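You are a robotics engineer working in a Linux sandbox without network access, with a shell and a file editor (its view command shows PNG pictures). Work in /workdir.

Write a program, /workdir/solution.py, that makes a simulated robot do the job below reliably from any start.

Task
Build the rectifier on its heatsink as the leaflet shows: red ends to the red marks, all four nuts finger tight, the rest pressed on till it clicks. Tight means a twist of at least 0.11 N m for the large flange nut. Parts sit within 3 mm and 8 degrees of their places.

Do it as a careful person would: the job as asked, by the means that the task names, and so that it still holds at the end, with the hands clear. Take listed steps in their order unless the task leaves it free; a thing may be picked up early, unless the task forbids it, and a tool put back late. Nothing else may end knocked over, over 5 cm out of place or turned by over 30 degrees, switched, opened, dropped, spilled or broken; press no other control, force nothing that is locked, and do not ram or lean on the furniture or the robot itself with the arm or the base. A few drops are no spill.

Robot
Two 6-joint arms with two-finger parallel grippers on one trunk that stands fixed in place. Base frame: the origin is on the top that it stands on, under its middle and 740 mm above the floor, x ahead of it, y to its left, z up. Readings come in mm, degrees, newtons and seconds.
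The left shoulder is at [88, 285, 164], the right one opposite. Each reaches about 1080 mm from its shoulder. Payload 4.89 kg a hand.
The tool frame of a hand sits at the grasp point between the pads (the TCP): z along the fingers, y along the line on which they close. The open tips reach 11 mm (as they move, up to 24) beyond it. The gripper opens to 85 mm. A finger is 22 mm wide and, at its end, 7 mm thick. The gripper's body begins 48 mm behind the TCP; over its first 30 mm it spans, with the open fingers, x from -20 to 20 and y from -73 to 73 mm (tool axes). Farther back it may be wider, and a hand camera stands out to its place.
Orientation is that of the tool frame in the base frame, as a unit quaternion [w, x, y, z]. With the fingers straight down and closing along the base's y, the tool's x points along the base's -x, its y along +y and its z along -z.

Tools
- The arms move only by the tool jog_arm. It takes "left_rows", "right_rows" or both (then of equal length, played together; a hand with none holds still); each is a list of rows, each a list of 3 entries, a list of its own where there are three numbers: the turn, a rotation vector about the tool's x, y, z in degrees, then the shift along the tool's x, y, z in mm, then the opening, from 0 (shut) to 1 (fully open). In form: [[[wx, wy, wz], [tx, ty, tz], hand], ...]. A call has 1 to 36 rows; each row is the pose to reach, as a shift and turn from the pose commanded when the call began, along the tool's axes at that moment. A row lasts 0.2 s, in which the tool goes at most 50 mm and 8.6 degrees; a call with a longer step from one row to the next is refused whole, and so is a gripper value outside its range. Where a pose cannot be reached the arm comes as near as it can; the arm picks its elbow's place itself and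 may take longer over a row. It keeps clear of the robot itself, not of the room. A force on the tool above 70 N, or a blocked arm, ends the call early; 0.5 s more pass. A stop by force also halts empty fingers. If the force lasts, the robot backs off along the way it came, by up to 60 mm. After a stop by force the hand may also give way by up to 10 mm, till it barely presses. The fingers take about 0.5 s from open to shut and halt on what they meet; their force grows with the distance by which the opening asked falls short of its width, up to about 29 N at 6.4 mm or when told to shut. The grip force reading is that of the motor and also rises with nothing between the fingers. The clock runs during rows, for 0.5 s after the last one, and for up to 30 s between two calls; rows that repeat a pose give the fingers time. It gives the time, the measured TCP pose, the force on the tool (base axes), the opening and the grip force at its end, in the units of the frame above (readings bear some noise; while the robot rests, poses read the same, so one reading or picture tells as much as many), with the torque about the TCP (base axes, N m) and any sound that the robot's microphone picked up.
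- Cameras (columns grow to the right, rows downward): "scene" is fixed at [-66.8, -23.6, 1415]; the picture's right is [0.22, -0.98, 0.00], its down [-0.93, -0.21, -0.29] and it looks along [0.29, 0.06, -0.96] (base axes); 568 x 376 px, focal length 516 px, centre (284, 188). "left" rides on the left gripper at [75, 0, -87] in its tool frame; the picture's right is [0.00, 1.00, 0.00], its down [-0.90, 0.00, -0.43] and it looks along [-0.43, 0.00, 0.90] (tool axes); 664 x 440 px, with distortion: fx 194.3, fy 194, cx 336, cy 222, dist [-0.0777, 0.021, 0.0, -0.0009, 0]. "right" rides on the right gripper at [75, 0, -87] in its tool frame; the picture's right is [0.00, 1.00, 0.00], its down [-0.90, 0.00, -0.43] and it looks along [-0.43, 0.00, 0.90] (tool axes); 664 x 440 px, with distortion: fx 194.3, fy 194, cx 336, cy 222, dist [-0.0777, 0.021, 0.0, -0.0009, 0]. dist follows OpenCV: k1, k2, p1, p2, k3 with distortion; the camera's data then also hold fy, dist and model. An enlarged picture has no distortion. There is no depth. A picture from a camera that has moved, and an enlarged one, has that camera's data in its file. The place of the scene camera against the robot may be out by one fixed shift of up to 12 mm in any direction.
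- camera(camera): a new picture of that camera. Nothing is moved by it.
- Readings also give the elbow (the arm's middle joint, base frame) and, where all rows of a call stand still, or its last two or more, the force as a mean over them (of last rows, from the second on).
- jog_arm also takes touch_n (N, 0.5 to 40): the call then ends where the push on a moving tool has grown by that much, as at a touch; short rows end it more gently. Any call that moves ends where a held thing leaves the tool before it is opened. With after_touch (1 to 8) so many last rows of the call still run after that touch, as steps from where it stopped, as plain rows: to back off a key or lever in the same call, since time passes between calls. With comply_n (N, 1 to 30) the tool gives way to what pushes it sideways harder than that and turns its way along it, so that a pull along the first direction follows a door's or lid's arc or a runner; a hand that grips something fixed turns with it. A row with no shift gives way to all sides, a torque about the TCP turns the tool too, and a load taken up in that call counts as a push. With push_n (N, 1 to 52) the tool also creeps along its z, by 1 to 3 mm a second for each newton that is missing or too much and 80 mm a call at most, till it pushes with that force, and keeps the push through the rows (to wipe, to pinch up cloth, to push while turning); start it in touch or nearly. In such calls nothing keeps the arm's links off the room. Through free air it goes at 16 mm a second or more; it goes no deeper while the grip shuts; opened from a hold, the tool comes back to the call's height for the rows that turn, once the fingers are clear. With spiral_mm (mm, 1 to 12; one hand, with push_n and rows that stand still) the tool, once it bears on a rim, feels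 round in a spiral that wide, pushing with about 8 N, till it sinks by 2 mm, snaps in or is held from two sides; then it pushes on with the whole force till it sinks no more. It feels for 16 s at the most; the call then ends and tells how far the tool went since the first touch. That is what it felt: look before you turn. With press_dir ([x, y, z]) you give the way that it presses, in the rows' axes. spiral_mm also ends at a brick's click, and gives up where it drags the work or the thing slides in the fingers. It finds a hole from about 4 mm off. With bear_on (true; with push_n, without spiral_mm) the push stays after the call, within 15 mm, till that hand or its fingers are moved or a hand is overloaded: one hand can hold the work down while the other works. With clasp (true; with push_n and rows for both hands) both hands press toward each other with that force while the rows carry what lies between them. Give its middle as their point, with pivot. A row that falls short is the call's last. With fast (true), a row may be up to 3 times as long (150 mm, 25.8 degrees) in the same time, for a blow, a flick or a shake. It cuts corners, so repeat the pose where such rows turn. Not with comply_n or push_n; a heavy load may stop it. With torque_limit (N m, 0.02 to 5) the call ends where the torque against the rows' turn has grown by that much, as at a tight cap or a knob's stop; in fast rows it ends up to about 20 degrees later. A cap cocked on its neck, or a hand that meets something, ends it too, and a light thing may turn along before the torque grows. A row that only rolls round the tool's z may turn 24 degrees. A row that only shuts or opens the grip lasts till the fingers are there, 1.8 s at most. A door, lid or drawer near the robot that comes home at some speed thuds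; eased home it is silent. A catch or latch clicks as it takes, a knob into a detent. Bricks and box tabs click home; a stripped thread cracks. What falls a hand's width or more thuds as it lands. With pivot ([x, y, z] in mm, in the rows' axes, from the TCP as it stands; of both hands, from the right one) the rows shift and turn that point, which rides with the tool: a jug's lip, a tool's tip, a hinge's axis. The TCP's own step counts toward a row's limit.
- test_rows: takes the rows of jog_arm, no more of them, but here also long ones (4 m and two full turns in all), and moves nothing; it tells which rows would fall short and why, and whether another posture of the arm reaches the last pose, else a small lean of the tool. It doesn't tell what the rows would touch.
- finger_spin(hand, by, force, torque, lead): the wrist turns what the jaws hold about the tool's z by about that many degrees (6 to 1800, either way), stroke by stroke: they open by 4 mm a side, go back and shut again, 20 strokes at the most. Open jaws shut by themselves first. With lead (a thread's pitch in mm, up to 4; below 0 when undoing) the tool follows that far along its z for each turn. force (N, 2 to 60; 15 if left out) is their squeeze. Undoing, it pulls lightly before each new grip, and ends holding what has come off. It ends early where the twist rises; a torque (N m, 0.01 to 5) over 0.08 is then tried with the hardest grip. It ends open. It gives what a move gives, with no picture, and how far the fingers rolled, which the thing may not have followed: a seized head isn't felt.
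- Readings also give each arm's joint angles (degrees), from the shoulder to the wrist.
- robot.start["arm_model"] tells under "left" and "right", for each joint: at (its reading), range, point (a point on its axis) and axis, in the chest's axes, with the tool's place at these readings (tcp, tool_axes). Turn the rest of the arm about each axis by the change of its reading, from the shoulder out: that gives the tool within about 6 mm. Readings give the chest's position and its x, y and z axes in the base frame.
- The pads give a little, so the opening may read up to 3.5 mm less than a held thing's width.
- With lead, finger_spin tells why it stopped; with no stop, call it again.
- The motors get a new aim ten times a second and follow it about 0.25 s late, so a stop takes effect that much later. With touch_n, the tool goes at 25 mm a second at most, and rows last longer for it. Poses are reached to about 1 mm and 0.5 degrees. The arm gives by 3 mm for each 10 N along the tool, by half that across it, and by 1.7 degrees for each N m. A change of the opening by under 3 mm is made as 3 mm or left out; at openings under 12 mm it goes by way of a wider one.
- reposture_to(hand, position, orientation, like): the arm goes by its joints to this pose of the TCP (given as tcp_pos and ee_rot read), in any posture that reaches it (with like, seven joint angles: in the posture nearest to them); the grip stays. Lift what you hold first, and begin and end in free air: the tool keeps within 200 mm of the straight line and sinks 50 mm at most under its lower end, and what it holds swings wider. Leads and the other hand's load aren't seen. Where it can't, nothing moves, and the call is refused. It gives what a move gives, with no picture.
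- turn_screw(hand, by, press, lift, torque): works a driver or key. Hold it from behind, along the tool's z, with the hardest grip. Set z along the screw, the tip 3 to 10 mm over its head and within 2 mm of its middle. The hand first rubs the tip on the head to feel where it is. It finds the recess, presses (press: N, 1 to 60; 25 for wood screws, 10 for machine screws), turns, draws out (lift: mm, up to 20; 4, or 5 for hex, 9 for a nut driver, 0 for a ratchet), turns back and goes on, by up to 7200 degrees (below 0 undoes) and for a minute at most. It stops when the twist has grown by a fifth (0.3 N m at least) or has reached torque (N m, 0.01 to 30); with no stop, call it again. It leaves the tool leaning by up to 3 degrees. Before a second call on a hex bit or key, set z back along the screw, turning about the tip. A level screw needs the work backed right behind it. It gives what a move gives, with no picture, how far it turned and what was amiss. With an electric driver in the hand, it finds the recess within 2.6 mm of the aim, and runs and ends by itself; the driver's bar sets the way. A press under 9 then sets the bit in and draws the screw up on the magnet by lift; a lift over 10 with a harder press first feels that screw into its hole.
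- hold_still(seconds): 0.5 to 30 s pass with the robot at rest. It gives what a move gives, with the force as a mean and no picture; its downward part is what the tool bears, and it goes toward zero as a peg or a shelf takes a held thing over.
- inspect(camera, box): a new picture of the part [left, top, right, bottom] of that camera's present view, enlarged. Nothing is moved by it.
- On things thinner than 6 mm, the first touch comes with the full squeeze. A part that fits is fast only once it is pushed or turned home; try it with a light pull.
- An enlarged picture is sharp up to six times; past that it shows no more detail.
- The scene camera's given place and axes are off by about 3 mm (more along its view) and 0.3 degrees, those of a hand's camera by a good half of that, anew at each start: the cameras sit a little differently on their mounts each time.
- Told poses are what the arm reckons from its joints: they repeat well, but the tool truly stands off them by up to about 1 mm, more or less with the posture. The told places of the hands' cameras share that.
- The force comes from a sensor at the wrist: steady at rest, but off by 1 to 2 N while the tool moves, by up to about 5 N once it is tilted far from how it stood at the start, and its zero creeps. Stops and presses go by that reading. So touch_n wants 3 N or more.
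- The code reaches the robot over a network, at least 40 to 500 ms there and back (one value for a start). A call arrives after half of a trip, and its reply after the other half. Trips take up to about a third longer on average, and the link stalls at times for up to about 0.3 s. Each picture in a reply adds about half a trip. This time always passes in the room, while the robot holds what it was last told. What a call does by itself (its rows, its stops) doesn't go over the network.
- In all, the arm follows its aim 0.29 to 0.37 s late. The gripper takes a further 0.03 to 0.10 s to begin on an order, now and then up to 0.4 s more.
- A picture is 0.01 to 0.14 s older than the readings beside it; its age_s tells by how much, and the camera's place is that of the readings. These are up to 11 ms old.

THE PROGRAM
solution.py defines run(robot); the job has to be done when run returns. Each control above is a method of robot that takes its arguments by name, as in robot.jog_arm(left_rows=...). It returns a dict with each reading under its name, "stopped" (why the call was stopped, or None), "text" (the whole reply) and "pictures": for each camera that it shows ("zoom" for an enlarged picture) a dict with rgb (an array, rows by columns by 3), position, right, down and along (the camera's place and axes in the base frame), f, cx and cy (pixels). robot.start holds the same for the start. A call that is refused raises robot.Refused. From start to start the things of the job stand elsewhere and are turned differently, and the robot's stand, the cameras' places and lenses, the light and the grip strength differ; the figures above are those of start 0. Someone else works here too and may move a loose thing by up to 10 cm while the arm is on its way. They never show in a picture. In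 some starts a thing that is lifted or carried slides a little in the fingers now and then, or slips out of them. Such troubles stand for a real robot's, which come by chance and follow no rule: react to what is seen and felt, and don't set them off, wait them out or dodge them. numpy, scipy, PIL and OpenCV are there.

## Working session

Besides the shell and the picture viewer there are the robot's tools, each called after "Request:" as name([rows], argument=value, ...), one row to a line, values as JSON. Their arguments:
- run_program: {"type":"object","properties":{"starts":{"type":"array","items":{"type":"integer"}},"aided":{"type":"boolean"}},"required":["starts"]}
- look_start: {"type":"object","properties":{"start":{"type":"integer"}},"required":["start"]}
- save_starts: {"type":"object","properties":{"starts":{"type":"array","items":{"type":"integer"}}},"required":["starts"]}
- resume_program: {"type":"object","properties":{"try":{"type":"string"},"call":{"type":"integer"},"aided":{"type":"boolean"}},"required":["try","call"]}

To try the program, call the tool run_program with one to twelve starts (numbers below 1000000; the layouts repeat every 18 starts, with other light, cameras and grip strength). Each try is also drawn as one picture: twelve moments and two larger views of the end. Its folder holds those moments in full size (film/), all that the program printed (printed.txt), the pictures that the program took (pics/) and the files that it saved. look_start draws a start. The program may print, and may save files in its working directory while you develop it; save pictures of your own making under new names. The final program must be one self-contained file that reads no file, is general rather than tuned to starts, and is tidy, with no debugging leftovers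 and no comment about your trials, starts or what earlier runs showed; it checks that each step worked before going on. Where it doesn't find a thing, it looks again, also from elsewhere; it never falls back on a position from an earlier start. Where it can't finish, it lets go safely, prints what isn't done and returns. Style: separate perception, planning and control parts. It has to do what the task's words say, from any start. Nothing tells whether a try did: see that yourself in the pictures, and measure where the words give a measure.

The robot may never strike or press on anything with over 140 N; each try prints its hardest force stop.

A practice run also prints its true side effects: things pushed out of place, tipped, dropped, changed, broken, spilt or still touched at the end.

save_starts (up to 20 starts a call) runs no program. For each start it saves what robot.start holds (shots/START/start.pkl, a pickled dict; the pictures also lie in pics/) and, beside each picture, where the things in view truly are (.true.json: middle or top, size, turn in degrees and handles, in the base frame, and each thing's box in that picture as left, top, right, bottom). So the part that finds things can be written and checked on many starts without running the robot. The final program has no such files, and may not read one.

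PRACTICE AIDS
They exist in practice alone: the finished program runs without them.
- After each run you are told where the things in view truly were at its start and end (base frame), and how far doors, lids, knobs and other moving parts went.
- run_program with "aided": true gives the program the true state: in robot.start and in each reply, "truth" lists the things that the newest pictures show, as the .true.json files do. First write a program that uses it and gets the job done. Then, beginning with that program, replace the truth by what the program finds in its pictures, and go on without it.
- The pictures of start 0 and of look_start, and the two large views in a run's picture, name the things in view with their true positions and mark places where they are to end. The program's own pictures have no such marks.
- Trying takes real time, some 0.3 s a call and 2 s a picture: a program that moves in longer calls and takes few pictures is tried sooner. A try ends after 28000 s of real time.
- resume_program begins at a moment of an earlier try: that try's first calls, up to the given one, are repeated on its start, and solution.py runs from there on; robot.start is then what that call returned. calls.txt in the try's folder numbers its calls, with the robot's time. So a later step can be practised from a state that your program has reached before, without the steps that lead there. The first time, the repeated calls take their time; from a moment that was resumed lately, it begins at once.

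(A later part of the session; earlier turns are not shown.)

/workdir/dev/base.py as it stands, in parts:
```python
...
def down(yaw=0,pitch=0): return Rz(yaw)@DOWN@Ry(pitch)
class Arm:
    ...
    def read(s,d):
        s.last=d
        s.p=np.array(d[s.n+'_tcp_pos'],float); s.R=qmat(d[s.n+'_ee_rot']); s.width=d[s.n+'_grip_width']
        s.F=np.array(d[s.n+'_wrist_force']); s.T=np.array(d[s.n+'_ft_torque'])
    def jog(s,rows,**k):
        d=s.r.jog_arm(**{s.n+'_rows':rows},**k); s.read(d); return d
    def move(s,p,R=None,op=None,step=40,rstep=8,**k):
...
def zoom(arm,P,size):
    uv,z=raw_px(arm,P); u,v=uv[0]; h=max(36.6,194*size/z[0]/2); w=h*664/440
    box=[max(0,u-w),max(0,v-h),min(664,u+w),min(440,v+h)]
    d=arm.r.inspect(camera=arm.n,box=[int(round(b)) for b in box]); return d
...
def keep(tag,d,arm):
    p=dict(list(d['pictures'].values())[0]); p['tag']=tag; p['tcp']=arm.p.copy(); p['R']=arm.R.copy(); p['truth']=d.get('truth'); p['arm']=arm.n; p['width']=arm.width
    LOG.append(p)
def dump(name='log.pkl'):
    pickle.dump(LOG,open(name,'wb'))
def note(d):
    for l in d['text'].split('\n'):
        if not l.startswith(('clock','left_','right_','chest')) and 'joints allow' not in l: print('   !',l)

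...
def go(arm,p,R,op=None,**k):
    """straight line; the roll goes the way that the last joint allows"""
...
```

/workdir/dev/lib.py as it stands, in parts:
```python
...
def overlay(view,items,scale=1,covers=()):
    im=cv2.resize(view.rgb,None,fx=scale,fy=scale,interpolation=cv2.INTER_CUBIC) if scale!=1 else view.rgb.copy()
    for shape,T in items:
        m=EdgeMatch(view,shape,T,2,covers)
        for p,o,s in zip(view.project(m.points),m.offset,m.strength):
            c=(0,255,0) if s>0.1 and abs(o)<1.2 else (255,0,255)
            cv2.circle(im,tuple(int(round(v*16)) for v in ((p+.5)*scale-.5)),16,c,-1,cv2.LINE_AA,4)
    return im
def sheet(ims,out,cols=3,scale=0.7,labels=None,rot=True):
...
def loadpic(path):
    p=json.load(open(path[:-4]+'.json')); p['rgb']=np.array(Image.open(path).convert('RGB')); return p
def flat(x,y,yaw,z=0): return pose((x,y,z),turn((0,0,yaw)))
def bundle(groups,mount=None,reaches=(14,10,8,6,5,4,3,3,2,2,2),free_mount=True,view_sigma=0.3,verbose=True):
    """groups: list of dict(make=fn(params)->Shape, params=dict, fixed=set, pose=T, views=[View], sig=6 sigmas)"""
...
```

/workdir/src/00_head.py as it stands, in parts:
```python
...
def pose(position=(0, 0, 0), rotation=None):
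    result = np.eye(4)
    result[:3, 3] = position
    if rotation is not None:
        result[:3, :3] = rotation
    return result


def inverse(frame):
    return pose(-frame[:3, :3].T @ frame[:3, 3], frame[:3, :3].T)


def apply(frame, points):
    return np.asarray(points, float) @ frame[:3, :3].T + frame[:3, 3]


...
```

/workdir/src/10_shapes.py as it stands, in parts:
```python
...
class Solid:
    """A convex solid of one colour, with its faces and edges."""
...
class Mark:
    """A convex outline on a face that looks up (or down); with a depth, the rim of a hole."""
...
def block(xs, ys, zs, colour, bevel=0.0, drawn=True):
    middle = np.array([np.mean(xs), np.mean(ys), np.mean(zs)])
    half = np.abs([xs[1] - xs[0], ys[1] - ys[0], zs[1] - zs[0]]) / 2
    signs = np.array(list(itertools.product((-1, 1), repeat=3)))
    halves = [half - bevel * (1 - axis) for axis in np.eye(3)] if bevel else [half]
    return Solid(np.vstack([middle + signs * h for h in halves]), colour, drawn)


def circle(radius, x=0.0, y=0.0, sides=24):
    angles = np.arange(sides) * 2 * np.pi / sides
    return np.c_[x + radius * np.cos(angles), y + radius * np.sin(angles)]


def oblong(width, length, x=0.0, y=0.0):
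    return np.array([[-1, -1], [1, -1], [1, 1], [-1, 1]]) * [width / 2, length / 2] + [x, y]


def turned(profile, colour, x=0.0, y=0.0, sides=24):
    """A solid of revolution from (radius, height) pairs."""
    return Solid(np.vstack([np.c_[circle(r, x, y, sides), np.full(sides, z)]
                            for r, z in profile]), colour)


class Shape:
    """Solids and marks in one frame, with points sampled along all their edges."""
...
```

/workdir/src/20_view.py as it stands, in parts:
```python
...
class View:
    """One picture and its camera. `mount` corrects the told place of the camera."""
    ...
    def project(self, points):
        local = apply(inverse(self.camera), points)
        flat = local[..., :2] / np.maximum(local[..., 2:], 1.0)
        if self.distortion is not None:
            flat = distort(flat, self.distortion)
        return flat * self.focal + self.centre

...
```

View /workdir/v/a.png

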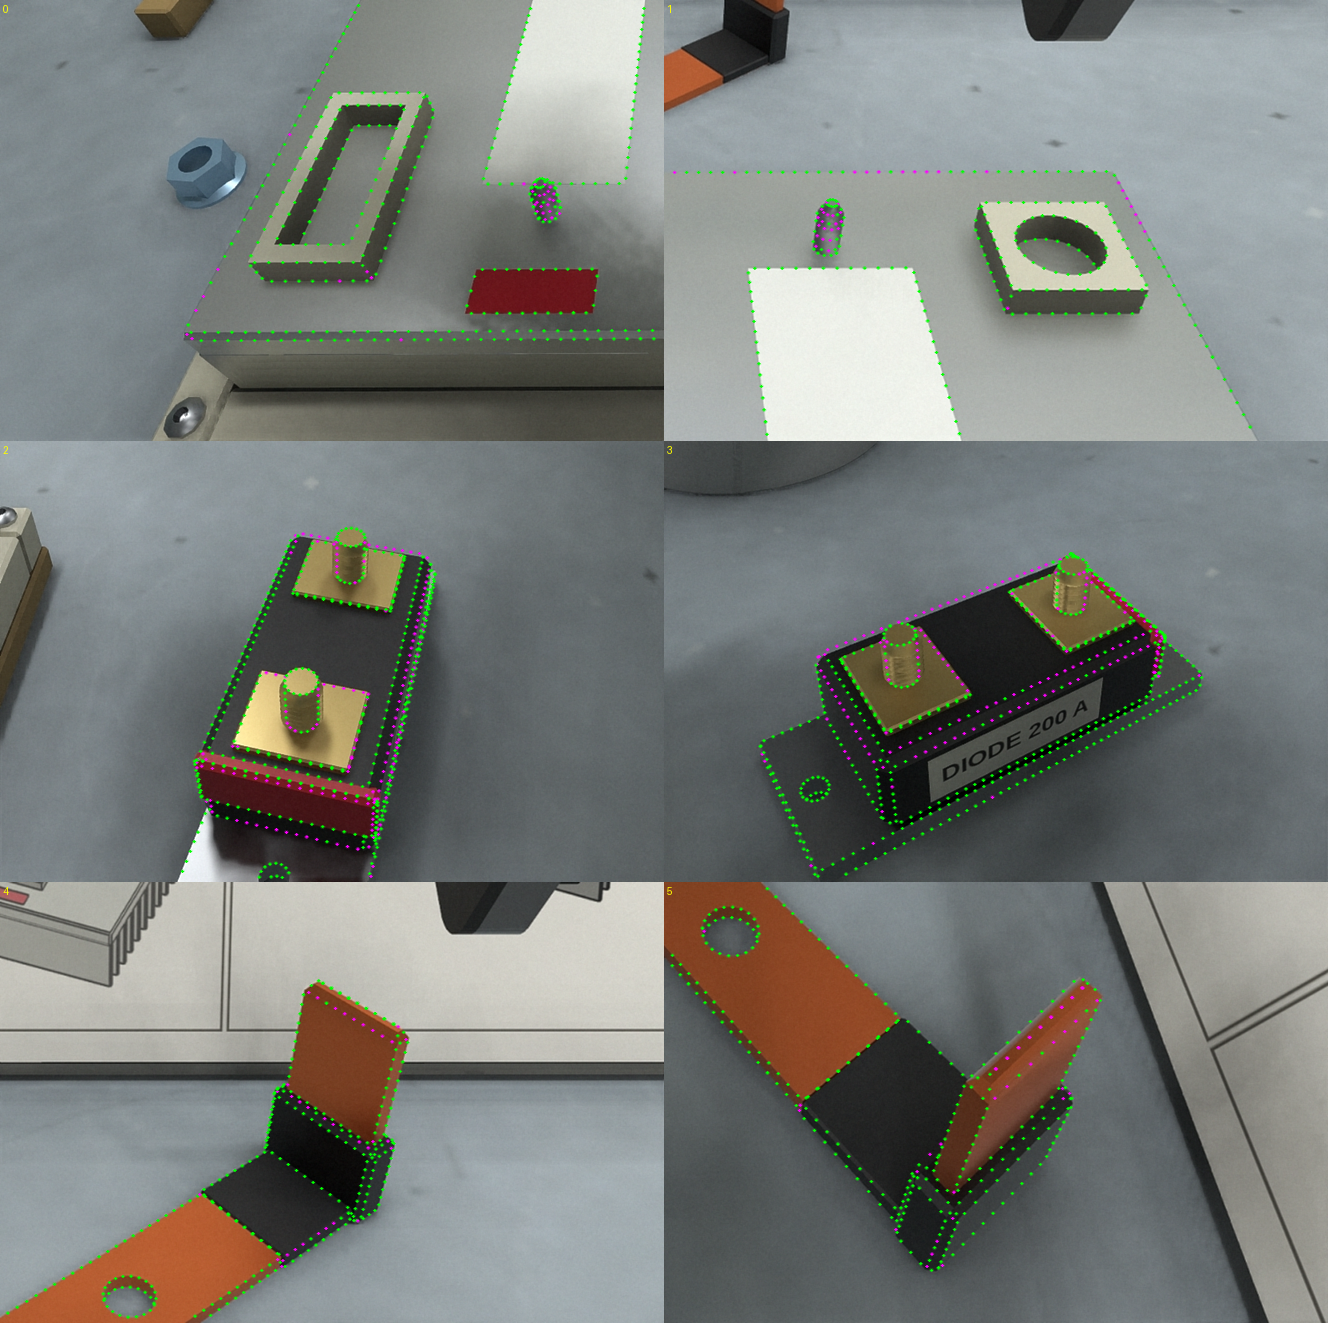

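```bash
cd /workdir; cat > dev/t4.py <<'EOF'
exec(open('/workdir/dev/lib.py').read())
V=lambda *ids:[View(loadpic(f'runs/004_start4/pics/{i:03d}_zoom.png')) for i in ids]
def nut(p):
    return Shape([turned([(p['fr'],0),(p['fr'],p['f1']),(p['fr2'],p['f2'])],'steel'),turned([(p['hr'],p['f1']),(p['hr'],p['h'])],'steel',sides=6)],[Mark(circle(p['r'],sides=16),p['h'],depth=p['h'])],1.0)
def boot(p):
    return Shape([block((-p['w'],p['w']),(-p['l'],p['l']),(0,p['h1']),'red'),block((-p['w2'],p['w2']),(-p['l2'],p['l2']),(p['h1'],p['h']),'red',p['b'])],[],1.2)
def sensor(p):
    return Shape([block((-p['w'],p['w']),(-p['l'],p['l']),(0,p['h']),'blue')]+[block((-p['a'],p['a']),(s*p['y']-p['b'],s*p['y']+p['b']),(p['h'],p['h2']),'white',0.4) for s in(-1,1)],[Mark(oblong(2*p['sw'],2*p['sl']),p['h'],depth=p['h'])],1.2)
def switch(p):
    return Shape([turned([(p['r0'],0),(p['r0'],p['h0'])],'grey'),turned([(p['r'],p['h0']),(p['r'],p['h1']),(p['r2'],p['h'])],'white'),turned([(p['dr'],p['h']),(p['dr'],p['dh'])],'red',sides=16)],[],1.2)
def cap(p):
    return Shape([block((-p['w'],p['w']),(-p['l'],p['l']),(0,p['h1']),'yellow'),block((-p['w2'],p['w2']),(-p['l2'],p['l2']),(p['z0'],p['h']),'yellow',p['b'])],[],1.2)
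G=[dict(name='nut',make=nut,params=dict(fr=8.9,f1=1,fr2=6.5,f2=2.3,hr=7.5,h=11,r=4.2),pose=flat(254,27,-47+30),views=V(12,19,27,34),sig=[2,2,.5,.1,.1,20]),
   dict(name='boot',make=boot,params=dict(w=6,l=14,h1=25,w2=6,l2=14,h=28,b=1),pose=flat(407,2,162),views=V(42,49,56,64)),
   dict(name='sensor',make=sensor,params=dict(w=11,l=19,h=15,a=6.5,b=2,y=15,h2=17,sw=1.8,sl=10.3),pose=flat(209,-109,-125),views=V(72,79,87,94)),
   dict(name='switch',make=switch,params=dict(r0=8,h0=6,r=8,h1=17,r2=7,h=18,dr=2.5,dh=19),pose=flat(462,92,0),views=V(102,109,116,123),sig=[2,2,.5,.1,.1,.1]),
   dict(name='cap',make=cap,params=dict(w=7,l=15.5,h1=8,w2=7,l2=15.5,z0=6,h=26,b=1.8),pose=flat(170,89,-20),views=V(130,137,144))]
G[0]['pose']=flat(254,27,-47+float(sys.argv[1]))
m=bundle(G,reaches=(20,16,14,12,10,8,6,5,4,3,3,2,2,2,2),verbose=2,view_sigma=.2)
ims=[overlay(G[a]['views'][b],[(G[a]['shape'],G[a]['pose'])])[70:371,110:554] for a,b in[(0,1),(0,3),(1,2),(2,1),(3,2),(4,1)]]
sheet(ims,'a.png',3,0.9)
EOF
python3 dev/t4.py 0
```

```text
mount [-0.2  -0.07  2.95] [-0.1   0.1  -0.06]
nut [254.11  26.39   0.64] [ -0.     0.   -47.35] [0.91, 0.96, 0.95, 0.89]
    fr=8.78(0.03), f1=0.05(0.12), fr2=6.50(1.00), f2=2.30(1.00), hr=7.54(0.03), h=9.88(0.11), r=4.16(0.03)
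    view shifts [[0.1, 0.2, -0.0], [-0.1, 0.0, -0.0], [0.0, -0.1, -0.1], [-0.0, -0.1, 0.1]]
boot [406.93   2.22  -0.67] [ -0.08   0.01 161.51] [0.59, 0.59, 0.8, 0.77]
    w=6.04(0.02), l=13.74(0.04), h1=24.55(0.09), w2=6.04(0.02), l2=13.89(0.04), h=27.56(0.09), b=0.80(0.02)
    view shifts [[0.2, 0.0, 0.1], [-0.1, 0.1, 0.0], [-0.1, 0.0, -0.1], [0.0, -0.1, -0.0]]
sensor [ 208.93 -109.53   -0.28] [  -0.02    0.02 -124.74] [0.86, 0.97, 0.96, 0.93]
    w=11.02(0.03), l=19.00(0.04), h=14.99(0.07), a=6.02(0.03), b=2.03(0.02), y=15.47(0.03), h2=17.01(0.07), sw=1.80(0.03), sl=10.30(0.06)
    view shifts [[0.0, 0.0, -0.1], [-0.0, -0.0, -0.0], [0.1, 0.0, 0.0], [-0.1, 0.0, 0.1]]
switch [461.92  92.05   0.53] [-0.01 -0.02 -0.01] [0.99, 0.84, 0.88, 0.87]
    r0=7.54(0.07), h0=5.85(0.16), r=8.04(0.03), h1=16.84(0.15), r2=7.04(0.03), h=17.98(0.15), dr=2.55(0.03), dh=18.34(0.17)
    view shifts [[0.1, -0.0, 0.0], [-0.1, -0.0, -0.1], [0.1, 0.0, 0.0], [-0.0, 0.0, -0.0]]
cap [169.6   88.41   0.78] [  0.02   0.01 -20.04] [0.93, 0.72, 0.75]
    w=7.05(0.04), l=15.45(0.12), h1=7.73(0.71), w2=7.04(0.02), l2=15.56(0.05), z0=5.36(0.95), h=24.49(0.23), b=2.02(0.03)
    view shifts [[0.1, 0.1, -0.0], [-0.0, -0.1, -0.0], [-0.1, 0.1, -0.0]]
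```

View /workdir/v/a.png

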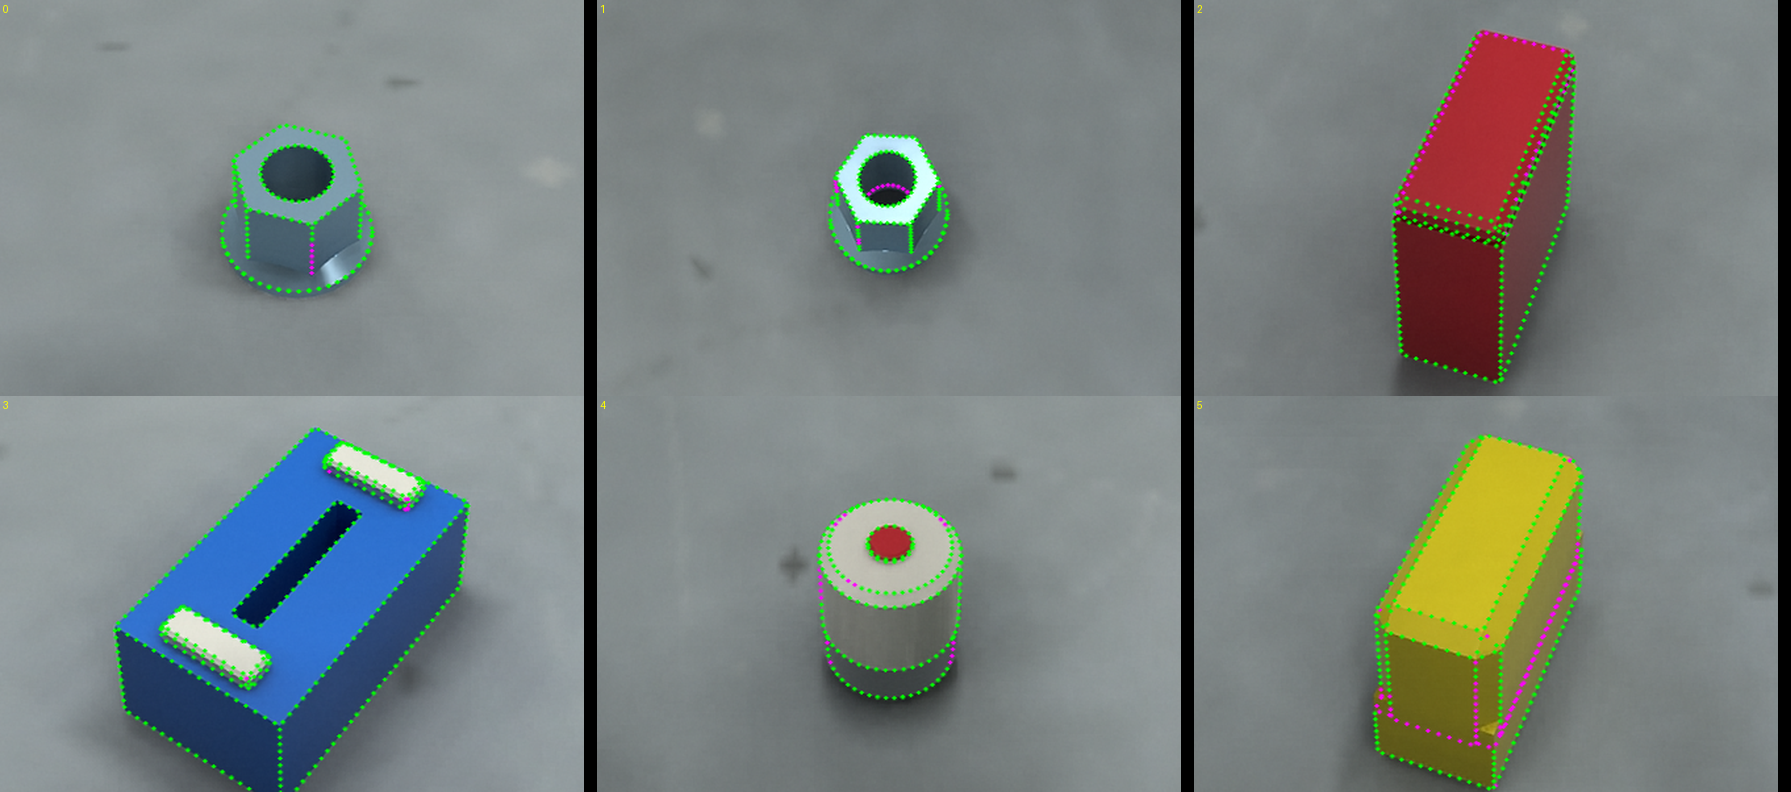

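```bash
cd /workdir; cat > dev/t5.py <<'EOF'
exec(open('/workdir/dev/lib.py').read())
L=pickle.load(open('runs/005_start1/log.pkl','rb'))
m,_=pickle.load(open('dev/fit1.pkl','rb'))
def fing(p):
    return Shape([block((-p['x'],p['x']),(s*p['y'],s*(p['y']+p['t'])),(p['tip']-p['len'],p['tip']),'grey') for s in(-1,1)],[],1.0)
G=[]
for i,tip in zip(range(40,45),(11,19.5,22,23.5,24)):
    p=L[i]; v=View(p); v.told=inverse(pose(p['tcp'],p['R']))@v.told
    print(v.told[:3].round(4).tolist())
    G.append(dict(name=f"w{p['width']}",make=fing,params=dict(x=11,y=p['width']/2,t=4,tip=tip,len=30),fixed={'x'},pose=np.eye(4),views=[v],sig=[.01,.3,.01,.01,.01,.01],wait=0))
bundle(G,m,free_mount=False,reaches=(20,16,14,12,10,8,6,5,4,3,3,2,2,2,2),view_sigma=.01)
ims=[]
for g in G:
    v=g['views'][0]; v.rgb=(255*(v.rgb/255.)**0.5).astype('u1'); ims.append(overlay(v,[(g['shape'],g['pose'])]))
sheet(ims[:4],'a.png',2,1)
EOF
python3 dev/t5.py 0
```

```text
[[0.0004, -0.9023, -0.431, 74.9771], [1.0, 0.0005, 0.0, -0.2507], [0.0002, -0.431, 0.9023, -87.0502]]
[[0.0003, -0.9023, -0.4311, 74.9779], [1.0, 0.0004, -0.0, -0.3507], [0.0002, -0.4311, 0.9023, -87.1502]]
[[0.0004, -0.9023, -0.4311, 74.9779], [1.0, 0.0005, 0.0, -0.3507], [0.0002, -0.4311, 0.9023, -87.1502]]
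[[0.0004, -0.9023, -0.4311, 74.9779], [1.0, 0.0004, 0.0, -0.3507], [0.0002, -0.4311, 0.9023, -87.1502]]
[[0.0004, -0.9023, -0.4311, 74.9779], [1.0, 0.0005, 0.0, -0.3507], [0.0002, -0.4311, 0.9023, -87.1502]]
mount [-0.46  1.56 -0.77] [ 0.03 -0.17  0.05]
w85.0 [-0.   -0.28  0.  ] [ 0. -0. -0.] [0.64]
    x=11.00(0.00), y=42.54(0.05), t=6.49(0.08), tip=11.53(0.21), len=27.85(0.24)
w51.1 [-0.   -0.44 -0.  ] [-0.  0. -0.] [0.87]
    x=11.00(0.00), y=25.56(0.03), t=1.55(0.04), tip=17.38(0.31), len=33.46(0.31)
w33.9 [-0.   -0.44 -0.  ] [-0.  0. -0.] [0.87]
    x=11.00(0.00), y=17.09(0.02), t=1.55(0.04), tip=19.86(0.29), len=33.52(0.30)
w17.1 [-0.   -0.45 -0.  ] [-0.  0. -0.] [0.85]
    x=11.00(0.00), y=8.58(0.02), t=1.58(0.03), tip=21.24(0.28), len=33.80(0.30)
w0.0 [-0.    0.24 -0.  ] [ 0. -0. -0.] [0.56]
    x=11.00(0.00), y=0.00(0.02), t=4.99(0.05), tip=23.89(0.72), len=30.11(0.72)
```

View /workdir/v/a.png

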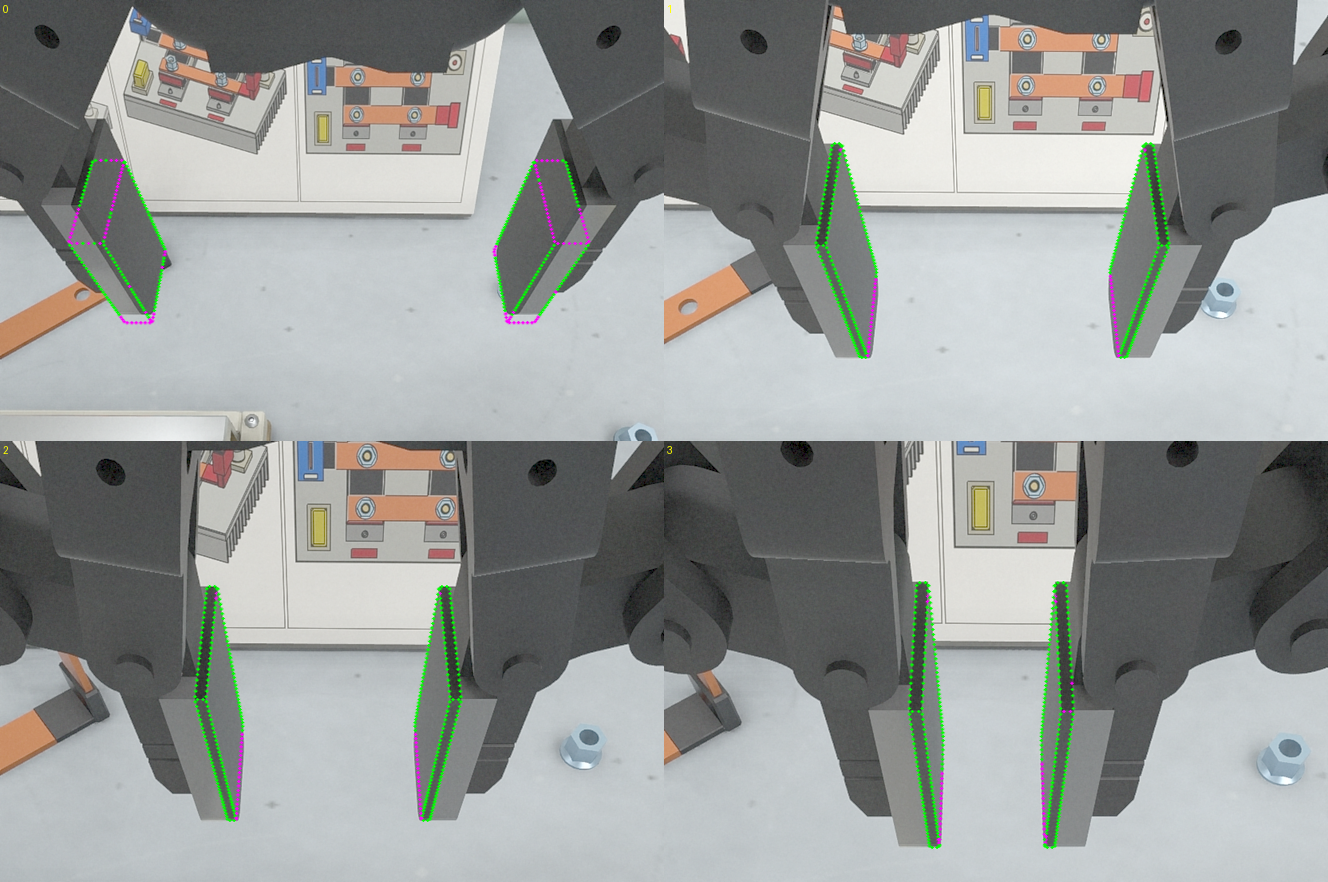

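```bash
cd /workdir; cat dev/base.py > solution.py; cat >> solution.py <<'EOF'
def run(robot):
    np.set_printoptions(precision=2,suppress=True)
    R=Arm(robot,'right'); L=Arm(robot,'left')
    def err(p,Rt): return np.r_[R.p-p,Rot.from_matrix(R.R@Rt.T).as_rotvec(degrees=True)]
    for p,Rt in [((330,-100,150),down(0)),((280,0,130),down(90)),((350,60,130),down(-60))]:
        p=np.array(p,float)
        go(R,p,Rt); print('first',err(p,Rt))
        for k in range(4):
            R.move(p,Rt); print('  corr',err(p,Rt),R.F)
        for dz,st in [(-20,40),(20,40),(-20,4),(20,4),(-5,2),(-5,2)]:
            p0=R.p.copy();R0=R.R.copy(); R.move(R.p+[0,0,dz],step=st); print('  dz',dz,st,err(p0+[0,0,dz],R0),R.F)
    for d in [0.1,0.1,0.1,0.2,0.2,-0.2,-0.2,-0.2,-0.2,0.5,-0.5,1,-1,0,0]:
        p0=R.p.copy();R0=R.R.copy(); R.jog([[[0,0,0],[d,0,0],1]]); print('  dx',d,R0.T@(R.p-p0),err(p0,R0)[3:])
    for d in [0.2,0.2,-0.2,-0.2,-0.2,0.5,-0.5]:
        p0=R.p.copy();R0=R.R.copy(); R.jog([[[0,0,0],[0,d,0],1]]); print('  dy',d,R0.T@(R.p-p0),err(p0,R0)[3:])
    for d in [0.2,0.2,-0.2,-0.2,-0.2,0.5,-0.5]:
        p0=R.p.copy();R0=R.R.copy(); R.jog([[[0,0,d],[0,0,0],1]]); print('  rz',d,R0.T@(R.p-p0),err(p0,R0)[3:])
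    go(R,(400,-350,150),down(0)); 
    for op in (1,.6,.3,.15):
        R.move((400,-350,40),op=op); d=R.move((400,-350,0),touch_n=4,step=2); print(op,R.width,R.p,R.F,d['stopped']); note(d)
        R.read(robot.hold_still(seconds=0.5)); print(R.p,R.F)
        R.move((400,-350,40))
    R.move((400,-350,150))
    for op in [0.8,0.6,0.4,0.25,0.15]:
        d=R.move(R.p,R.R,op); R.read(robot.hold_still(seconds=0.5))
        keep('fing',zoom(R,R.p+R.R@[0,0,3],50+op*20),R)
    dump()
EOF
```

```text
(no output)
```

Request:
run_program(starts=[1])

```text
start 1: the program ran to its end; ended at 141 s after 96 calls; force stops 0; side effects: none; picture: runs/007_start1/film.png
truly, at the start (base frame, mm): red sleeved link middle [450.0, 380.0, 21.0], turned -165.0 degrees; black sleeved link middle [460.0, 41.0, 21.0], turned -52.0 degrees; diode module middle [164.0, -39.0, 18.0], turned 166.0 degrees; large flange nut middle [316.0, -302.0, 6.0], turned 135.0 degrees; large flange nut middle [383.0, -271.0, 6.0], turned 64.0 degrees; diode module middle [273.0, 334.0, 18.0], turned -24.0 degrees; large flange nut middle [308.0, 171.0, 6.0], turned 85.0 degrees; large flange nut middle [476.0, -224.0, 6.0], turned 20.0 degrees; terminal boot middle [357.0, -179.0, 14.0], turned -108.0 degrees; current sensor middle [159.0, -273.0, 9.0], turned -101.0 degrees; thermal switch middle [264.0, -257.0, 10.0], turned -146.0 degrees; snubber capacitor middle [217.0, -295.0, 13.0], turned -173.0 degrees; leaflet middle [629.0, 3.0, 133.0], turned -90.0 degrees; link rest middle [410.0, 260.0, 7.0], turned -90.0 degrees; finned heatsink middle [315.0, 25.0, 33.0], turned -90.0 degrees
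truly, at the end (base frame, mm): red sleeved link middle [450.0, 380.0, 21.0], turned -165.0 degrees; black sleeved link middle [460.0, 41.0, 21.0], turned -52.0 degrees; diode module middle [164.0, -39.0, 18.0], turned 166.0 degrees; large flange nut middle [316.0, -302.0, 6.0], turned 135.0 degrees; large flange nut middle [383.0, -271.0, 6.0], turned 64.0 degrees; diode module middle [273.0, 334.0, 18.0], turned -24.0 degrees; large flange nut middle [308.0, 171.0, 6.0], turned 85.0 degrees; large flange nut middle [476.0, -224.0, 6.0], turned 20.0 degrees; terminal boot middle [357.0, -179.0, 14.0], turned -108.0 degrees; current sensor middle [159.0, -273.0, 9.0], turned -101.0 degrees; thermal switch middle [264.0, -257.0, 10.0], turned -146.0 degrees; snubber capacitor middle [217.0, -295.0, 13.0], turned -173.0 degrees; amp meter middle [330.0, -550.0, 12.0], turned -96.0 degrees; vent grille middle [415.0, -600.0, 8.0], turned -87.0 degrees; black dust cap middle [250.0, -560.0, 10.0], turned -90.0 degrees; large knob middle [330.0, -635.0, 9.0], turned -65.0 degrees
 0. 0.]
  dx -0.2 [0. 0. 0.] [0. 0. 0.]
  dx -0.2 [0. 0. 0.] [0. 0. 0.]
  dx -0.2 [0. 0. 0.] [0. 0. 0.]
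  dx -0.2 [0. 0. 0.] [0. 0. 0.]
  dx 0.5 [0. 0. 0.] [0. 0. 0.]
  dx -0.5 [0. 0. 0.] [0. 0. 0.]
  dx 1 [ 0.93 -0.62  0.2 ] [0. 0. 0.]
  dx -1 [-0.83  0.44  0.1 ] [0. 0. 0.]
  dx 0 [0. 0. 0.] [0. 0. 0.]
  dx 0 [0. 0. 0.] [0. 0. 0.]
  dy 0.2 [0. 0. 0.] [0. 0. 0.]
  dy 0.2 [0. 0. 0.] [0. 0. 0.]
  dy -0.2 [0. 0. 0.] [0. 0. 0.]
  dy -0.2 [0. 0. 0.] [0. 0. 0.]
  dy -0.2 [0. 0. 0.] [0. 0. 0.]
  dy 0.5 [0. 0. 0.] [0. 0. 0.]
  dy -0.5 [0. 0. 0.] [0. 0. 0.]
  rz 0.2 [0. 0. 0.] [0. 0. 0.]
  rz 0.2 [0. 0. 0.] [-0.   -0.   -0.47]
  rz -0.2 [ 0.05 -0.09  0.1 ] [0.   0.   0.47]
  rz -0.2 [ 0.09  0.05 -0.1 ] [0. 0. 0.]
  rz -0.2 [0.  0.  0.1] [0. 0. 0.]
  rz 0.5 [-0.09 -0.05 -0.1 ] [0. 0. 0.]
  rz -0.5 [0.  0.  0.1] [0. 0. 0.]
1 85.0 [ 400.9 -350.2   11.1] [-0.4  0.7  0.6] stopped in row 18 (right hand): the force on the tool changed by as much as was asked; the commanded pose now lies on the row's line, as far along as the tool got
   ! stopped in row 18 (right hand): the force on the tool changed by as much as was asked; the commanded pose now lies on the row's line, as far along as the tool got
[ 400.9 -350.3   11.1] [-0.7  0.9  0.1]
0.6 51.1 [ 400.8 -350.1   21.1] [-0.2 -0.1 -0.1] stopped in row 13 (right hand): the force on the tool changed by as much as was asked; the commanded pose now lies on the row's line, as far along as the tool got
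   ! stopped in row 13 (right hand): the force on the tool changed by as much as was asked; the commanded pose now lies on the row's line, as far along as the tool got
[ 400.8 -350.1   21.1] [ 0.  -0.2 -0.6]
0.3 25.2 [ 400.4 -350.    24. ] [-0.2  0.1  0.4] stopped in row 11 (right hand): the force on the tool changed by as much as was asked; the commanded pose now lies on the row's line, as far along as the tool got
   ! stopped in row 11 (right hand): the force on the tool changed by as much as was asked; the commanded pose now lies on the row's line, as far along as the tool got
[ 400.4 -350.    24. ] [-0.3  0.6  0.4]
0.15 13.3 [ 400.2 -349.8   24.5] [0.3 0.9 0.5] stopped in row 11 (right hand): the force on the tool changed by as much as was asked; the commanded pose now lies on the row's line, as far along as the tool got
   ! stopped in row 11 (right hand): the force on the tool changed by as much as was asked; the commanded pose now lies on the row's line, as far along as the tool got
[ 400.1 -349.8   24.5] [-0.2  0.7  0. ]
```

```bash
cd /workdir; cat runs/006*/printed.txt | cut -c1-250
```

```text
cat: 'runs/006*/printed.txt': No such file or directory
```

```bash
cd /workdir; head -42 runs/007*/printed.txt | cut -c1-250
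```

```text
first [ 0.2   0.4   0.4  -0.11 -0.23  0.  ]
  corr [ 0.   0.2 -0.6  0.   0.   0. ] [-0.3  0.9  0.1]
  corr [-0.1  -0.5   0.5   0.   -0.11  0.  ] [-0.1  0.6  0.4]
  corr [ 0.5   0.4  -0.8   0.34  0.34  0.  ] [-0.8  0.7 -0.7]
  corr [-0.1  -0.8   0.5   0.   -0.11  0.  ] [-0.5  0.5 -0.2]
  dz -20 40 [-0.3   0.1   0.5   0.    0.11  0.  ] [-0.6  0.5 -0.4]
  dz 20 40 [ 0.1   0.3  -0.7   0.   -0.11  0.  ] [-0.3  0.9 -1.1]
  dz -20 4 [-0.1   0.    0.2   0.    0.11  0.  ] [ 0.1 -0.1  0.4]
  dz 20 4 [-0.1   0.    0.    0.   -0.11  0.  ] [-0.2 -0.1 -0.7]
  dz -5 2 [ 0.   -0.1  -0.2   0.    0.11  0.  ] [-0.4 -0.3 -0.2]
  dz -5 2 [ 0.1  0.  -0.2  0.   0.   0. ] [-0.6 -0.2 -0.1]
first [ 0.8   0.1  -0.1  -0.4   0.08 -0.08]
  corr [-0.3   0.   -0.2  -0.   -0.16 -0.16] [-0.1 -0.5 -0.2]
  corr [-0.2   0.   -0.2   0.32  0.16  0.32] [-0.3  0.  -0.4]
  corr [ 0.1   0.2   0.5  -0.   -0.16 -0.16] [-0.2 -0.7  0.1]
  corr [ 0.1   0.3   0.4  -0.   -0.16 -0.16] [-0.4 -0.7  0. ]
  dz -20 40 [-0.6  -0.6  -0.2  -0.41  0.24  0.49] [-0.3 -0.1  0.4]
  dz 20 40 [-0.2   0.   -0.1   0.08 -0.08  0.  ] [ 0.   0.1 -0.3]
  dz -20 4 [ 0.4  -0.2  -0.2  -0.08  0.08 -0.  ] [ 0.1 -0.1 -0.1]
  dz 20 4 [ 0.3   0.6   0.1   0.08 -0.08  0.  ] [-0.1 -0.1 -1.1]
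  dz -5 2 [-0.4  -0.2  -0.2  -0.08  0.08 -0.  ] [-0.1 -0.6 -0.5]
  dz -5 2 [ 0.1 -0.1 -0.1  0.   0.   0. ] [-0.2  0.2 -0.1]
first [-0.2  -0.9  -0.3   0.07  0.36 -0.16]
  corr [ 0.3   0.1  -0.2  -0.26  0.02 -0.1 ] [-1.  -0.3 -0.4]
  corr [ 0.6   0.    0.6   0.18 -0.37  0.41] [-0.7 -0.4  0. ]
  corr [-0.3   0.7  -0.3   0.13  0.45 -0.1 ] [-0.1  0.3 -0.2]
  corr [ 0.   -0.9  -0.4  -0.16 -0.04 -0.1 ] [-0.8 -0.1 -0.4]
  dz -20 40 [ 0.    0.4   0.5  -0.1   0.06 -0.  ] [-0.2  0.3 -0.2]
  dz 20 40 [-0.1  -0.1  -0.5   0.1  -0.06  0.  ] [-0.2 -0.2 -1. ]
  dz -20 4 [-0.3  -0.2   0.5  -0.1   0.06 -0.  ] [ 0.1 -0.3  0.5]
  dz 20 4 [ 0.3  0.1 -0.2  0.   0.   0. ] [-0.3  0.3  0.2]
  dz -5 2 [-0.1  0.2  0.2  0.   0.   0. ] [-0.4  0.4 -0.1]
  dz -5 2 [ 0.3 -0.1  0.   0.   0.   0. ] [0.2 0.5 0. ]
  dx 0.1 [-0.  -0.  -0.1] [0. 0. 0.]
  dx 0.1 [0. 0. 0.] [0. 0. 0.]
  dx 0.1 [0. 0. 0.] [0. 0. 0.]
  dx 0.2 [0. 0. 0.] [0. 0. 0.]
  dx 0.2 [0. 0. 0.] [0. 0. 0.]
  dx -0.2 [0. 0. 0.] [0. 0. 0.]
  dx -0.2 [0. 0. 0.] [0. 0. 0.]
  dx -0.2 [0. 0. 0.] [0. 0. 0.]
  dx -0.2 [0. 0. 0.] [0. 0. 0.]
```

```bash
cd /workdir; cat dev/base.py > solution.py; cat >> solution.py <<'EOF'
def run(robot):
    np.set_printoptions(precision=2,suppress=True)
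    R=Arm(robot,'right'); out=[]
    go(R,(330,-100,150),down(0))
    for ax in range(6):
        for sg in (1,-1):
            for k in range(12):
                d=np.zeros(6); d[ax]=sg*(0.1 if ax<3 else 0.25)
                R.jog([[list(d[:3]),list(d[3:]),1]])
                out.append((ax,sg,R.p.copy(),R.R.copy(),R.last['right_joint angles']))
    pickle.dump(out,open('sweep.pkl','wb'))
EOF
```

```text
(no output)
```

Request:
run_program(starts=[19], aided=true)

```text
start 19: the program ran to its end; ended at 137 s after 145 calls; force stops 0; side effects: none; picture: runs/008_start19/film.png
truly, at the start (base frame, mm): red sleeved link middle [450.0, 380.0, 21.0], turned -165.0 degrees; black sleeved link middle [460.0, 41.0, 21.0], turned -52.0 degrees; diode module middle [164.0, -39.0, 18.0], turned 166.0 degrees; large flange nut middle [316.0, -302.0, 6.0], turned 135.0 degrees; large flange nut middle [383.0, -271.0, 6.0], turned 64.0 degrees; diode module middle [273.0, 334.0, 18.0], turned -24.0 degrees; large flange nut middle [308.0, 171.0, 6.0], turned 85.0 degrees; large flange nut middle [476.0, -224.0, 6.0], turned 20.0 degrees; terminal boot middle [357.0, -179.0, 14.0], turned -108.0 degrees; current sensor middle [159.0, -273.0, 9.0], turned -101.0 degrees; thermal switch middle [264.0, -257.0, 10.0], turned -146.0 degrees; snubber capacitor middle [217.0, -295.0, 13.0], turned -173.0 degrees; leaflet middle [629.0, 3.0, 133.0], turned -90.0 degrees; link rest middle [410.0, 260.0, 7.0], turned -90.0 degrees; finned heatsink middle [315.0, 25.0, 33.0], turned -90.0 degrees
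truly, at the end (base frame, mm): red sleeved link middle [450.0, 380.0, 21.0], turned -165.0 degrees; black sleeved link middle [460.0, 41.0, 21.0], turned -52.0 degrees; diode module middle [164.0, -39.0, 18.0], turned 166.0 degrees; large flange nut middle [316.0, -302.0, 6.0], turned 135.0 degrees; large flange nut middle [383.0, -271.0, 6.0], turned 64.0 degrees; diode module middle [273.0, 334.0, 18.0], turned -24.0 degrees; large flange nut middle [308.0, 171.0, 6.0], turned 85.0 degrees; large flange nut middle [476.0, -224.0, 6.0], turned 20.0 degrees; terminal boot middle [357.0, -179.0, 14.0], turned -108.0 degrees; current sensor middle [159.0, -273.0, 9.0], turned -101.0 degrees; thermal switch middle [264.0, -257.0, 10.0], turned -146.0 degrees; snubber capacitor middle [217.0, -295.0, 13.0], turned -173.0 degrees; finned heatsink middle [315.0, 25.0, 33.0], turned -90.0 degrees; leaflet middle [629.0, 3.0, 133.0], turned -90.0 degrees; link rest middle [410.0, 260.0, 7.0], turned -90.0 degrees
```

```bash
cd /workdir; python3 - <<'EOF'
import pickle,glob,numpy as np
from scipy.spatial.transform import Rotation as Rot
np.set_printoptions(precision=2,suppress=True,linewidth=200)
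o=pickle.load(open(sorted(glob.glob('runs/*/sweep.pkl'))[-1],'rb'))
D=np.diag([-1.,1,-1]); last=None
for i,(ax,sg,p,R,q) in enumerate(o):
    v=np.r_[p,Rot.from_matrix(D@R).as_rotvec(degrees=True)]
    if last is None or np.abs(v-last).max()>0.15: print(ax,sg,i%12,v,q)
    last=v
EOF
```

```text
0 1 0 [ 329.5  -100.2   150.3    -0.11   -0.23    0.11] [31.2, -6.0, 0.0, 125.8, 119.9, 90.0, 31.3]
0 1 1 [ 329.6  -100.3   150.2     0.46    0.11    0.11] [31.3, -5.8, 0.0, 125.5, 119.4, 90.2, 31.5]
0 1 7 [ 329.6  -100.3   150.1     0.92    0.11    0.11] [31.6, -5.6, 0.0, 125.2, 119.2, 90.7, 31.7]
0 -1 7 [ 329.7  -100.2   150.3     0.23    0.11    0.11] [31.3, -5.8, 0.0, 125.5, 119.5, 90.1, 31.4]
0 -1 8 [ 329.6  -100.2   150.1     0.34    0.11    0.11] [31.3, -5.8, 0.0, 125.5, 119.4, 90.2, 31.5]
1 1 2 [ 329.6  -100.2   150.1     0.11    0.57    0.11] [31.0, -5.8, 0.0, 125.4, 119.1, 89.8, 31.2]
1 1 8 [ 329.7  -100.4   150.1    -0.23    1.03    0.11] [30.7, -5.8, 0.0, 125.4, 118.9, 89.3, 30.9]
1 1 11 [ 329.8  -100.2   150.1     0.23    1.26    0.11] [30.9, -5.5, 0.0, 125.0, 118.4, 89.5, 31.0]
1 -1 3 [ 329.7  -100.4   150.     -0.23    1.03    0.11] [30.7, -5.8, 0.0, 125.4, 118.9, 89.3, 30.9]
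1 -1 5 [ 329.6  -100.2   149.9     0.11    0.57    0.11] [31.0, -5.7, 0.0, 125.4, 119.2, 89.8, 31.2]
1 -1 11 [ 329.7  -100.2   150.2    -0.11   -0.23    0.11] [31.2, -6.0, 0.0, 125.8, 120.0, 90.0, 31.3]
2 1 4 [ 329.7  -100.2   150.     -0.11   -0.11    0.57] [31.2, -6.0, 0.0, 125.8, 120.0, 90.0, 31.8]
2 1 9 [ 329.7  -100.2   150.     -0.11   -0.11    1.15] [31.2, -6.0, 0.0, 125.8, 120.0, 90.0, 32.3]
2 -1 4 [ 329.7  -100.2   150.     -0.11   -0.11    0.57] [31.2, -6.0, 0.0, 125.8, 120.0, 90.0, 31.8]
2 -1 9 [ 329.7  -100.2   150.     -0.11   -0.11    0.11] [31.2, -6.0, 0.0, 125.8, 120.0, 90.0, 31.3]
3 1 4 [328.8  -99.8  149.9   -0.11  -0.23   0.11] [31.3, -6.0, 0.0, 125.8, 120.0, 90.0, 31.5]
3 1 7 [ 328.3  -100.3   150.     -0.11   -0.23    0.11] [31.3, -6.2, 0.0, 126.0, 120.0, 90.0, 31.4]
3 1 10 [ 327.6  -100.    149.8    -0.11   -0.23    0.11] [31.4, -6.2, 0.0, 126.0, 120.0, 90.0, 31.5]
3 -1 2 [ 328.4  -100.3   149.7    -0.11   -0.11    0.11] [31.3, -6.1, 0.0, 126.0, 120.0, 90.0, 31.4]
3 -1 7 [328.8  -99.6  149.6   -0.11  -0.11   0.11] [31.3, -6.0, 0.0, 125.8, 120.0, 90.0, 31.5]
3 -1 9 [ 329.7  -100.    149.8    -0.11   -0.11    0.11] [31.2, -6.0, 0.0, 125.8, 120.0, 90.0, 31.3]
4 1 3 [330.5  -99.3  149.6   -0.11  -0.11   0.11] [31.3, -5.8, 0.0, 125.7, 120.0, 90.0, 31.4]
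4 1 6 [329.5  -98.9  150.6   -0.11  -0.23   0.11] [31.4, -5.9, 0.0, 125.6, 119.9, 90.0, 31.5]
4 1 7 [329.5  -98.9  150.4   -0.11  -0.11   0.11] [31.3, -5.9, 0.0, 125.7, 119.9, 90.0, 31.5]
4 1 9 [330.3  -98.   150.2   -0.11  -0.11   0.11] [31.4, -5.7, 0.0, 125.5, 120.0, 90.0, 31.5]
4 -1 4 [329.7  -98.8  150.3   -0.11  -0.23   0.11] [31.3, -5.9, 0.0, 125.7, 120.0, 90.0, 31.5]
4 -1 10 [ 330.   -100.    150.3    -0.11   -0.11    0.11] [31.2, -6.0, 0.0, 125.7, 119.9, 90.0, 31.4]
5 1 2 [329.9  -99.8  149.1   -0.11  -0.11   0.11] [31.2, -5.9, 0.0, 125.8, 120.1, 90.0, 31.4]
5 1 7 [329.7  -99.8  148.3   -0.11  -0.11   0.11] [31.2, -5.8, 0.0, 125.9, 120.3, 90.0, 31.4]
5 1 8 [329.7  -99.8  148.6   -0.11  -0.11   0.11] [31.2, -5.8, 0.0, 125.9, 120.3, 90.0, 31.4]
5 1 11 [329.9  -99.9  147.6   -0.11  -0.11   0.11] [31.2, -5.7, 0.0, 126.0, 120.4, 90.0, 31.4]
5 -1 1 [330.   -99.8  148.5   -0.11  -0.23   0.11] [31.2, -5.8, 0.0, 125.9, 120.3, 90.0, 31.4]
5 -1 6 [329.9  -99.8  149.5   -0.11  -0.23   0.11] [31.2, -5.9, 0.0, 125.8, 120.1, 90.0, 31.4]
5 -1 11 [330.   -99.7  150.4   -0.11  -0.23   0.11] [31.2, -6.0, 0.0, 125.7, 119.9, 90.0, 31.4]
```

```bash
cd /workdir; cat > dev/t5.py <<'EOF'
exec(open('/workdir/dev/lib.py').read())
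L=pickle.load(open('runs/005_start1/log.pkl','rb')); L2=pickle.load(open('runs/007_start1/log.pkl','rb'))
m,F=pickle.load(open('dev/fit1.pkl','rb'))
rel=[inverse(pose(p['tcp'],p['R']))@View(p).told for p in L+L2]
print('mean mount',np.mean([r[:3,3] for r in rel],0),np.std([r[:3,3] for r in rel],0),Rotation.from_matrix([r[:3,:3] for r in rel]).mean().as_matrix().round(5).tolist())
NOM=pose(np.mean([r[:3,3] for r in rel],0),Rotation.from_matrix([r[:3,:3] for r in rel]).mean().as_matrix())
def fing(p):
    prof=[(p['x'],p['tip']-p['len']),(p['x'],p['tip']-p['cz']),(p['x']-p['cx'],p['tip'])]
    S=[]
    for s in(-1,1):
        for a,b in((0,p['t']),(p['t'],p['t2'])):
            S.append(Solid([(k*x,s*(p['y']+y),z) for x,z in prof for k in(-1,1) for y in(a,b)],'grey'))
    return Shape(S,[],1.0)
G=[]
for p in [L[40],L2[0],L2[1],L[41],L2[2],L2[3],L[43],L2[4]]:
    v=View(p); v.told=NOM.copy(); w=p['width']
    tip=24.2-57.15*(1-math.sqrt(1-((w/2-5.6)/57.15)**2))
    G.append(dict(name=f"w{p['width']} {tip:.2f}",make=fing,params=dict(x=11,y=p['width']/2,t=1.55,t2=6.5,tip=tip,len=37,cx=2.5,cz=2.5),fixed={'x'},pose=np.eye(4),views=[v],sig=[.01,.5,.01,.01,.01,.01],wait=0))
bundle(G,m,free_mount=False,reaches=(10,8,6,5,4,3,3,2,2,2,2),view_sigma=.01)
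ims=[]
for g in G:
    v=g['views'][0]; v.rgb=(255*(v.rgb/255.)**0.5).astype('u1'); ims.append(overlay(v,[(g['shape'],g['pose'])]))
v=View(L[15],m); T=F[1][2]
c=v.project(apply(T,[0,-20,31])).astype(int); ims[3]=cv2.resize(v.rgb[c[1]-55:c[1]+55,c[0]-83:c[0]+83],None,fx=4,fy=4,interpolation=cv2.INTER_CUBIC)
for r,z in[(4,25.5),(4,35.5),(3.05,36.5)]:
    for q in v.project(apply(T,np.c_[circle(r,0,-20),np.full(24,z)])): cv2.circle(ims[3],tuple(int(a) for a in((q-c+[83.5,55.5])*4)),1,(0,255,0),-1)
sheet([ims[1],ims[3]],'a.png',2,1)
EOF
python3 dev/t5.py 0
```

```text
mean mount [ 75.1   -0.11 -87.14] [0.25 0.25 0.17] [[0.0011, -0.90265, -0.43038], [1.0, 0.00121, 1e-05], [0.00051, -0.43038, 0.90265]]
mount [-0.46  1.56 -0.77] [ 0.03 -0.17  0.05]
w85.0 10.69 [ 0.   -0.13  0.  ] [ 0. -0. -0.] [0.92]
    x=11.00(0.00), y=42.62(0.04), t=1.55(0.04), t2=6.59(0.06), tip=11.57(0.19), len=37.30(0.19), cx=2.63(0.35), cz=3.35(0.27)
w68.2 16.59 [ 0.   -0.16  0.  ] [ 0.  0. -0.] [0.93]
    x=11.00(0.00), y=34.29(0.02), t=1.56(0.03), t2=6.60(0.04), tip=17.41(0.18), len=37.32(0.18), cx=2.57(0.28), cz=3.40(0.22)
w51.4 20.55 [ 0.   -0.18  0.  ] [ 0.  0. -0.] [0.91]
    x=11.00(0.00), y=25.80(0.02), t=1.56(0.03), t2=6.61(0.04), tip=21.35(0.23), len=37.26(0.22), cx=2.61(0.79), cz=3.38(0.27)
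w51.1 20.60 [ 0.   -0.17  0.  ] [ 0.  0. -0.] [0.92]
    x=11.00(0.00), y=25.62(0.03), t=1.55(0.03), t2=6.60(0.05), tip=21.31(0.28), len=37.16(0.28), cx=2.55(0.86), cz=3.36(0.33)
w34.3 23.02 [ 0.   -0.17  0.  ] [ 0.  0. -0.] [0.92]
    x=11.00(0.00), y=17.30(0.02), t=1.56(0.02), t2=6.60(0.03), tip=23.70(0.30), len=37.16(0.30), cx=2.51(0.88), cz=3.33(0.33)
w21.7 23.96 [ 0.   -0.18  0.  ] [-0.  0. -0.] [0.9]
    x=11.00(0.00), y=10.79(0.02), t=1.56(0.02), t2=6.61(0.03), tip=24.46(0.39), len=37.00(0.39), cx=2.51(0.94), cz=3.12(0.41)
w17.1 24.12 [ 0.   -0.19  0.  ] [ 0.  0. -0.] [0.9]
    x=11.00(0.00), y=8.62(0.02), t=1.56(0.03), t2=6.60(0.04), tip=24.47(0.46), len=36.82(0.46), cx=2.50(0.97), cz=3.01(0.48)
w12.2 24.20 [ 0.   -0.19  0.  ] [ 0.  0. -0.] [0.9]
    x=11.00(0.00), y=6.27(0.02), t=1.57(0.02), t2=6.61(0.03), tip=24.46(0.48), len=36.81(0.49), cx=2.50(0.98), cz=2.91(0.49)
```

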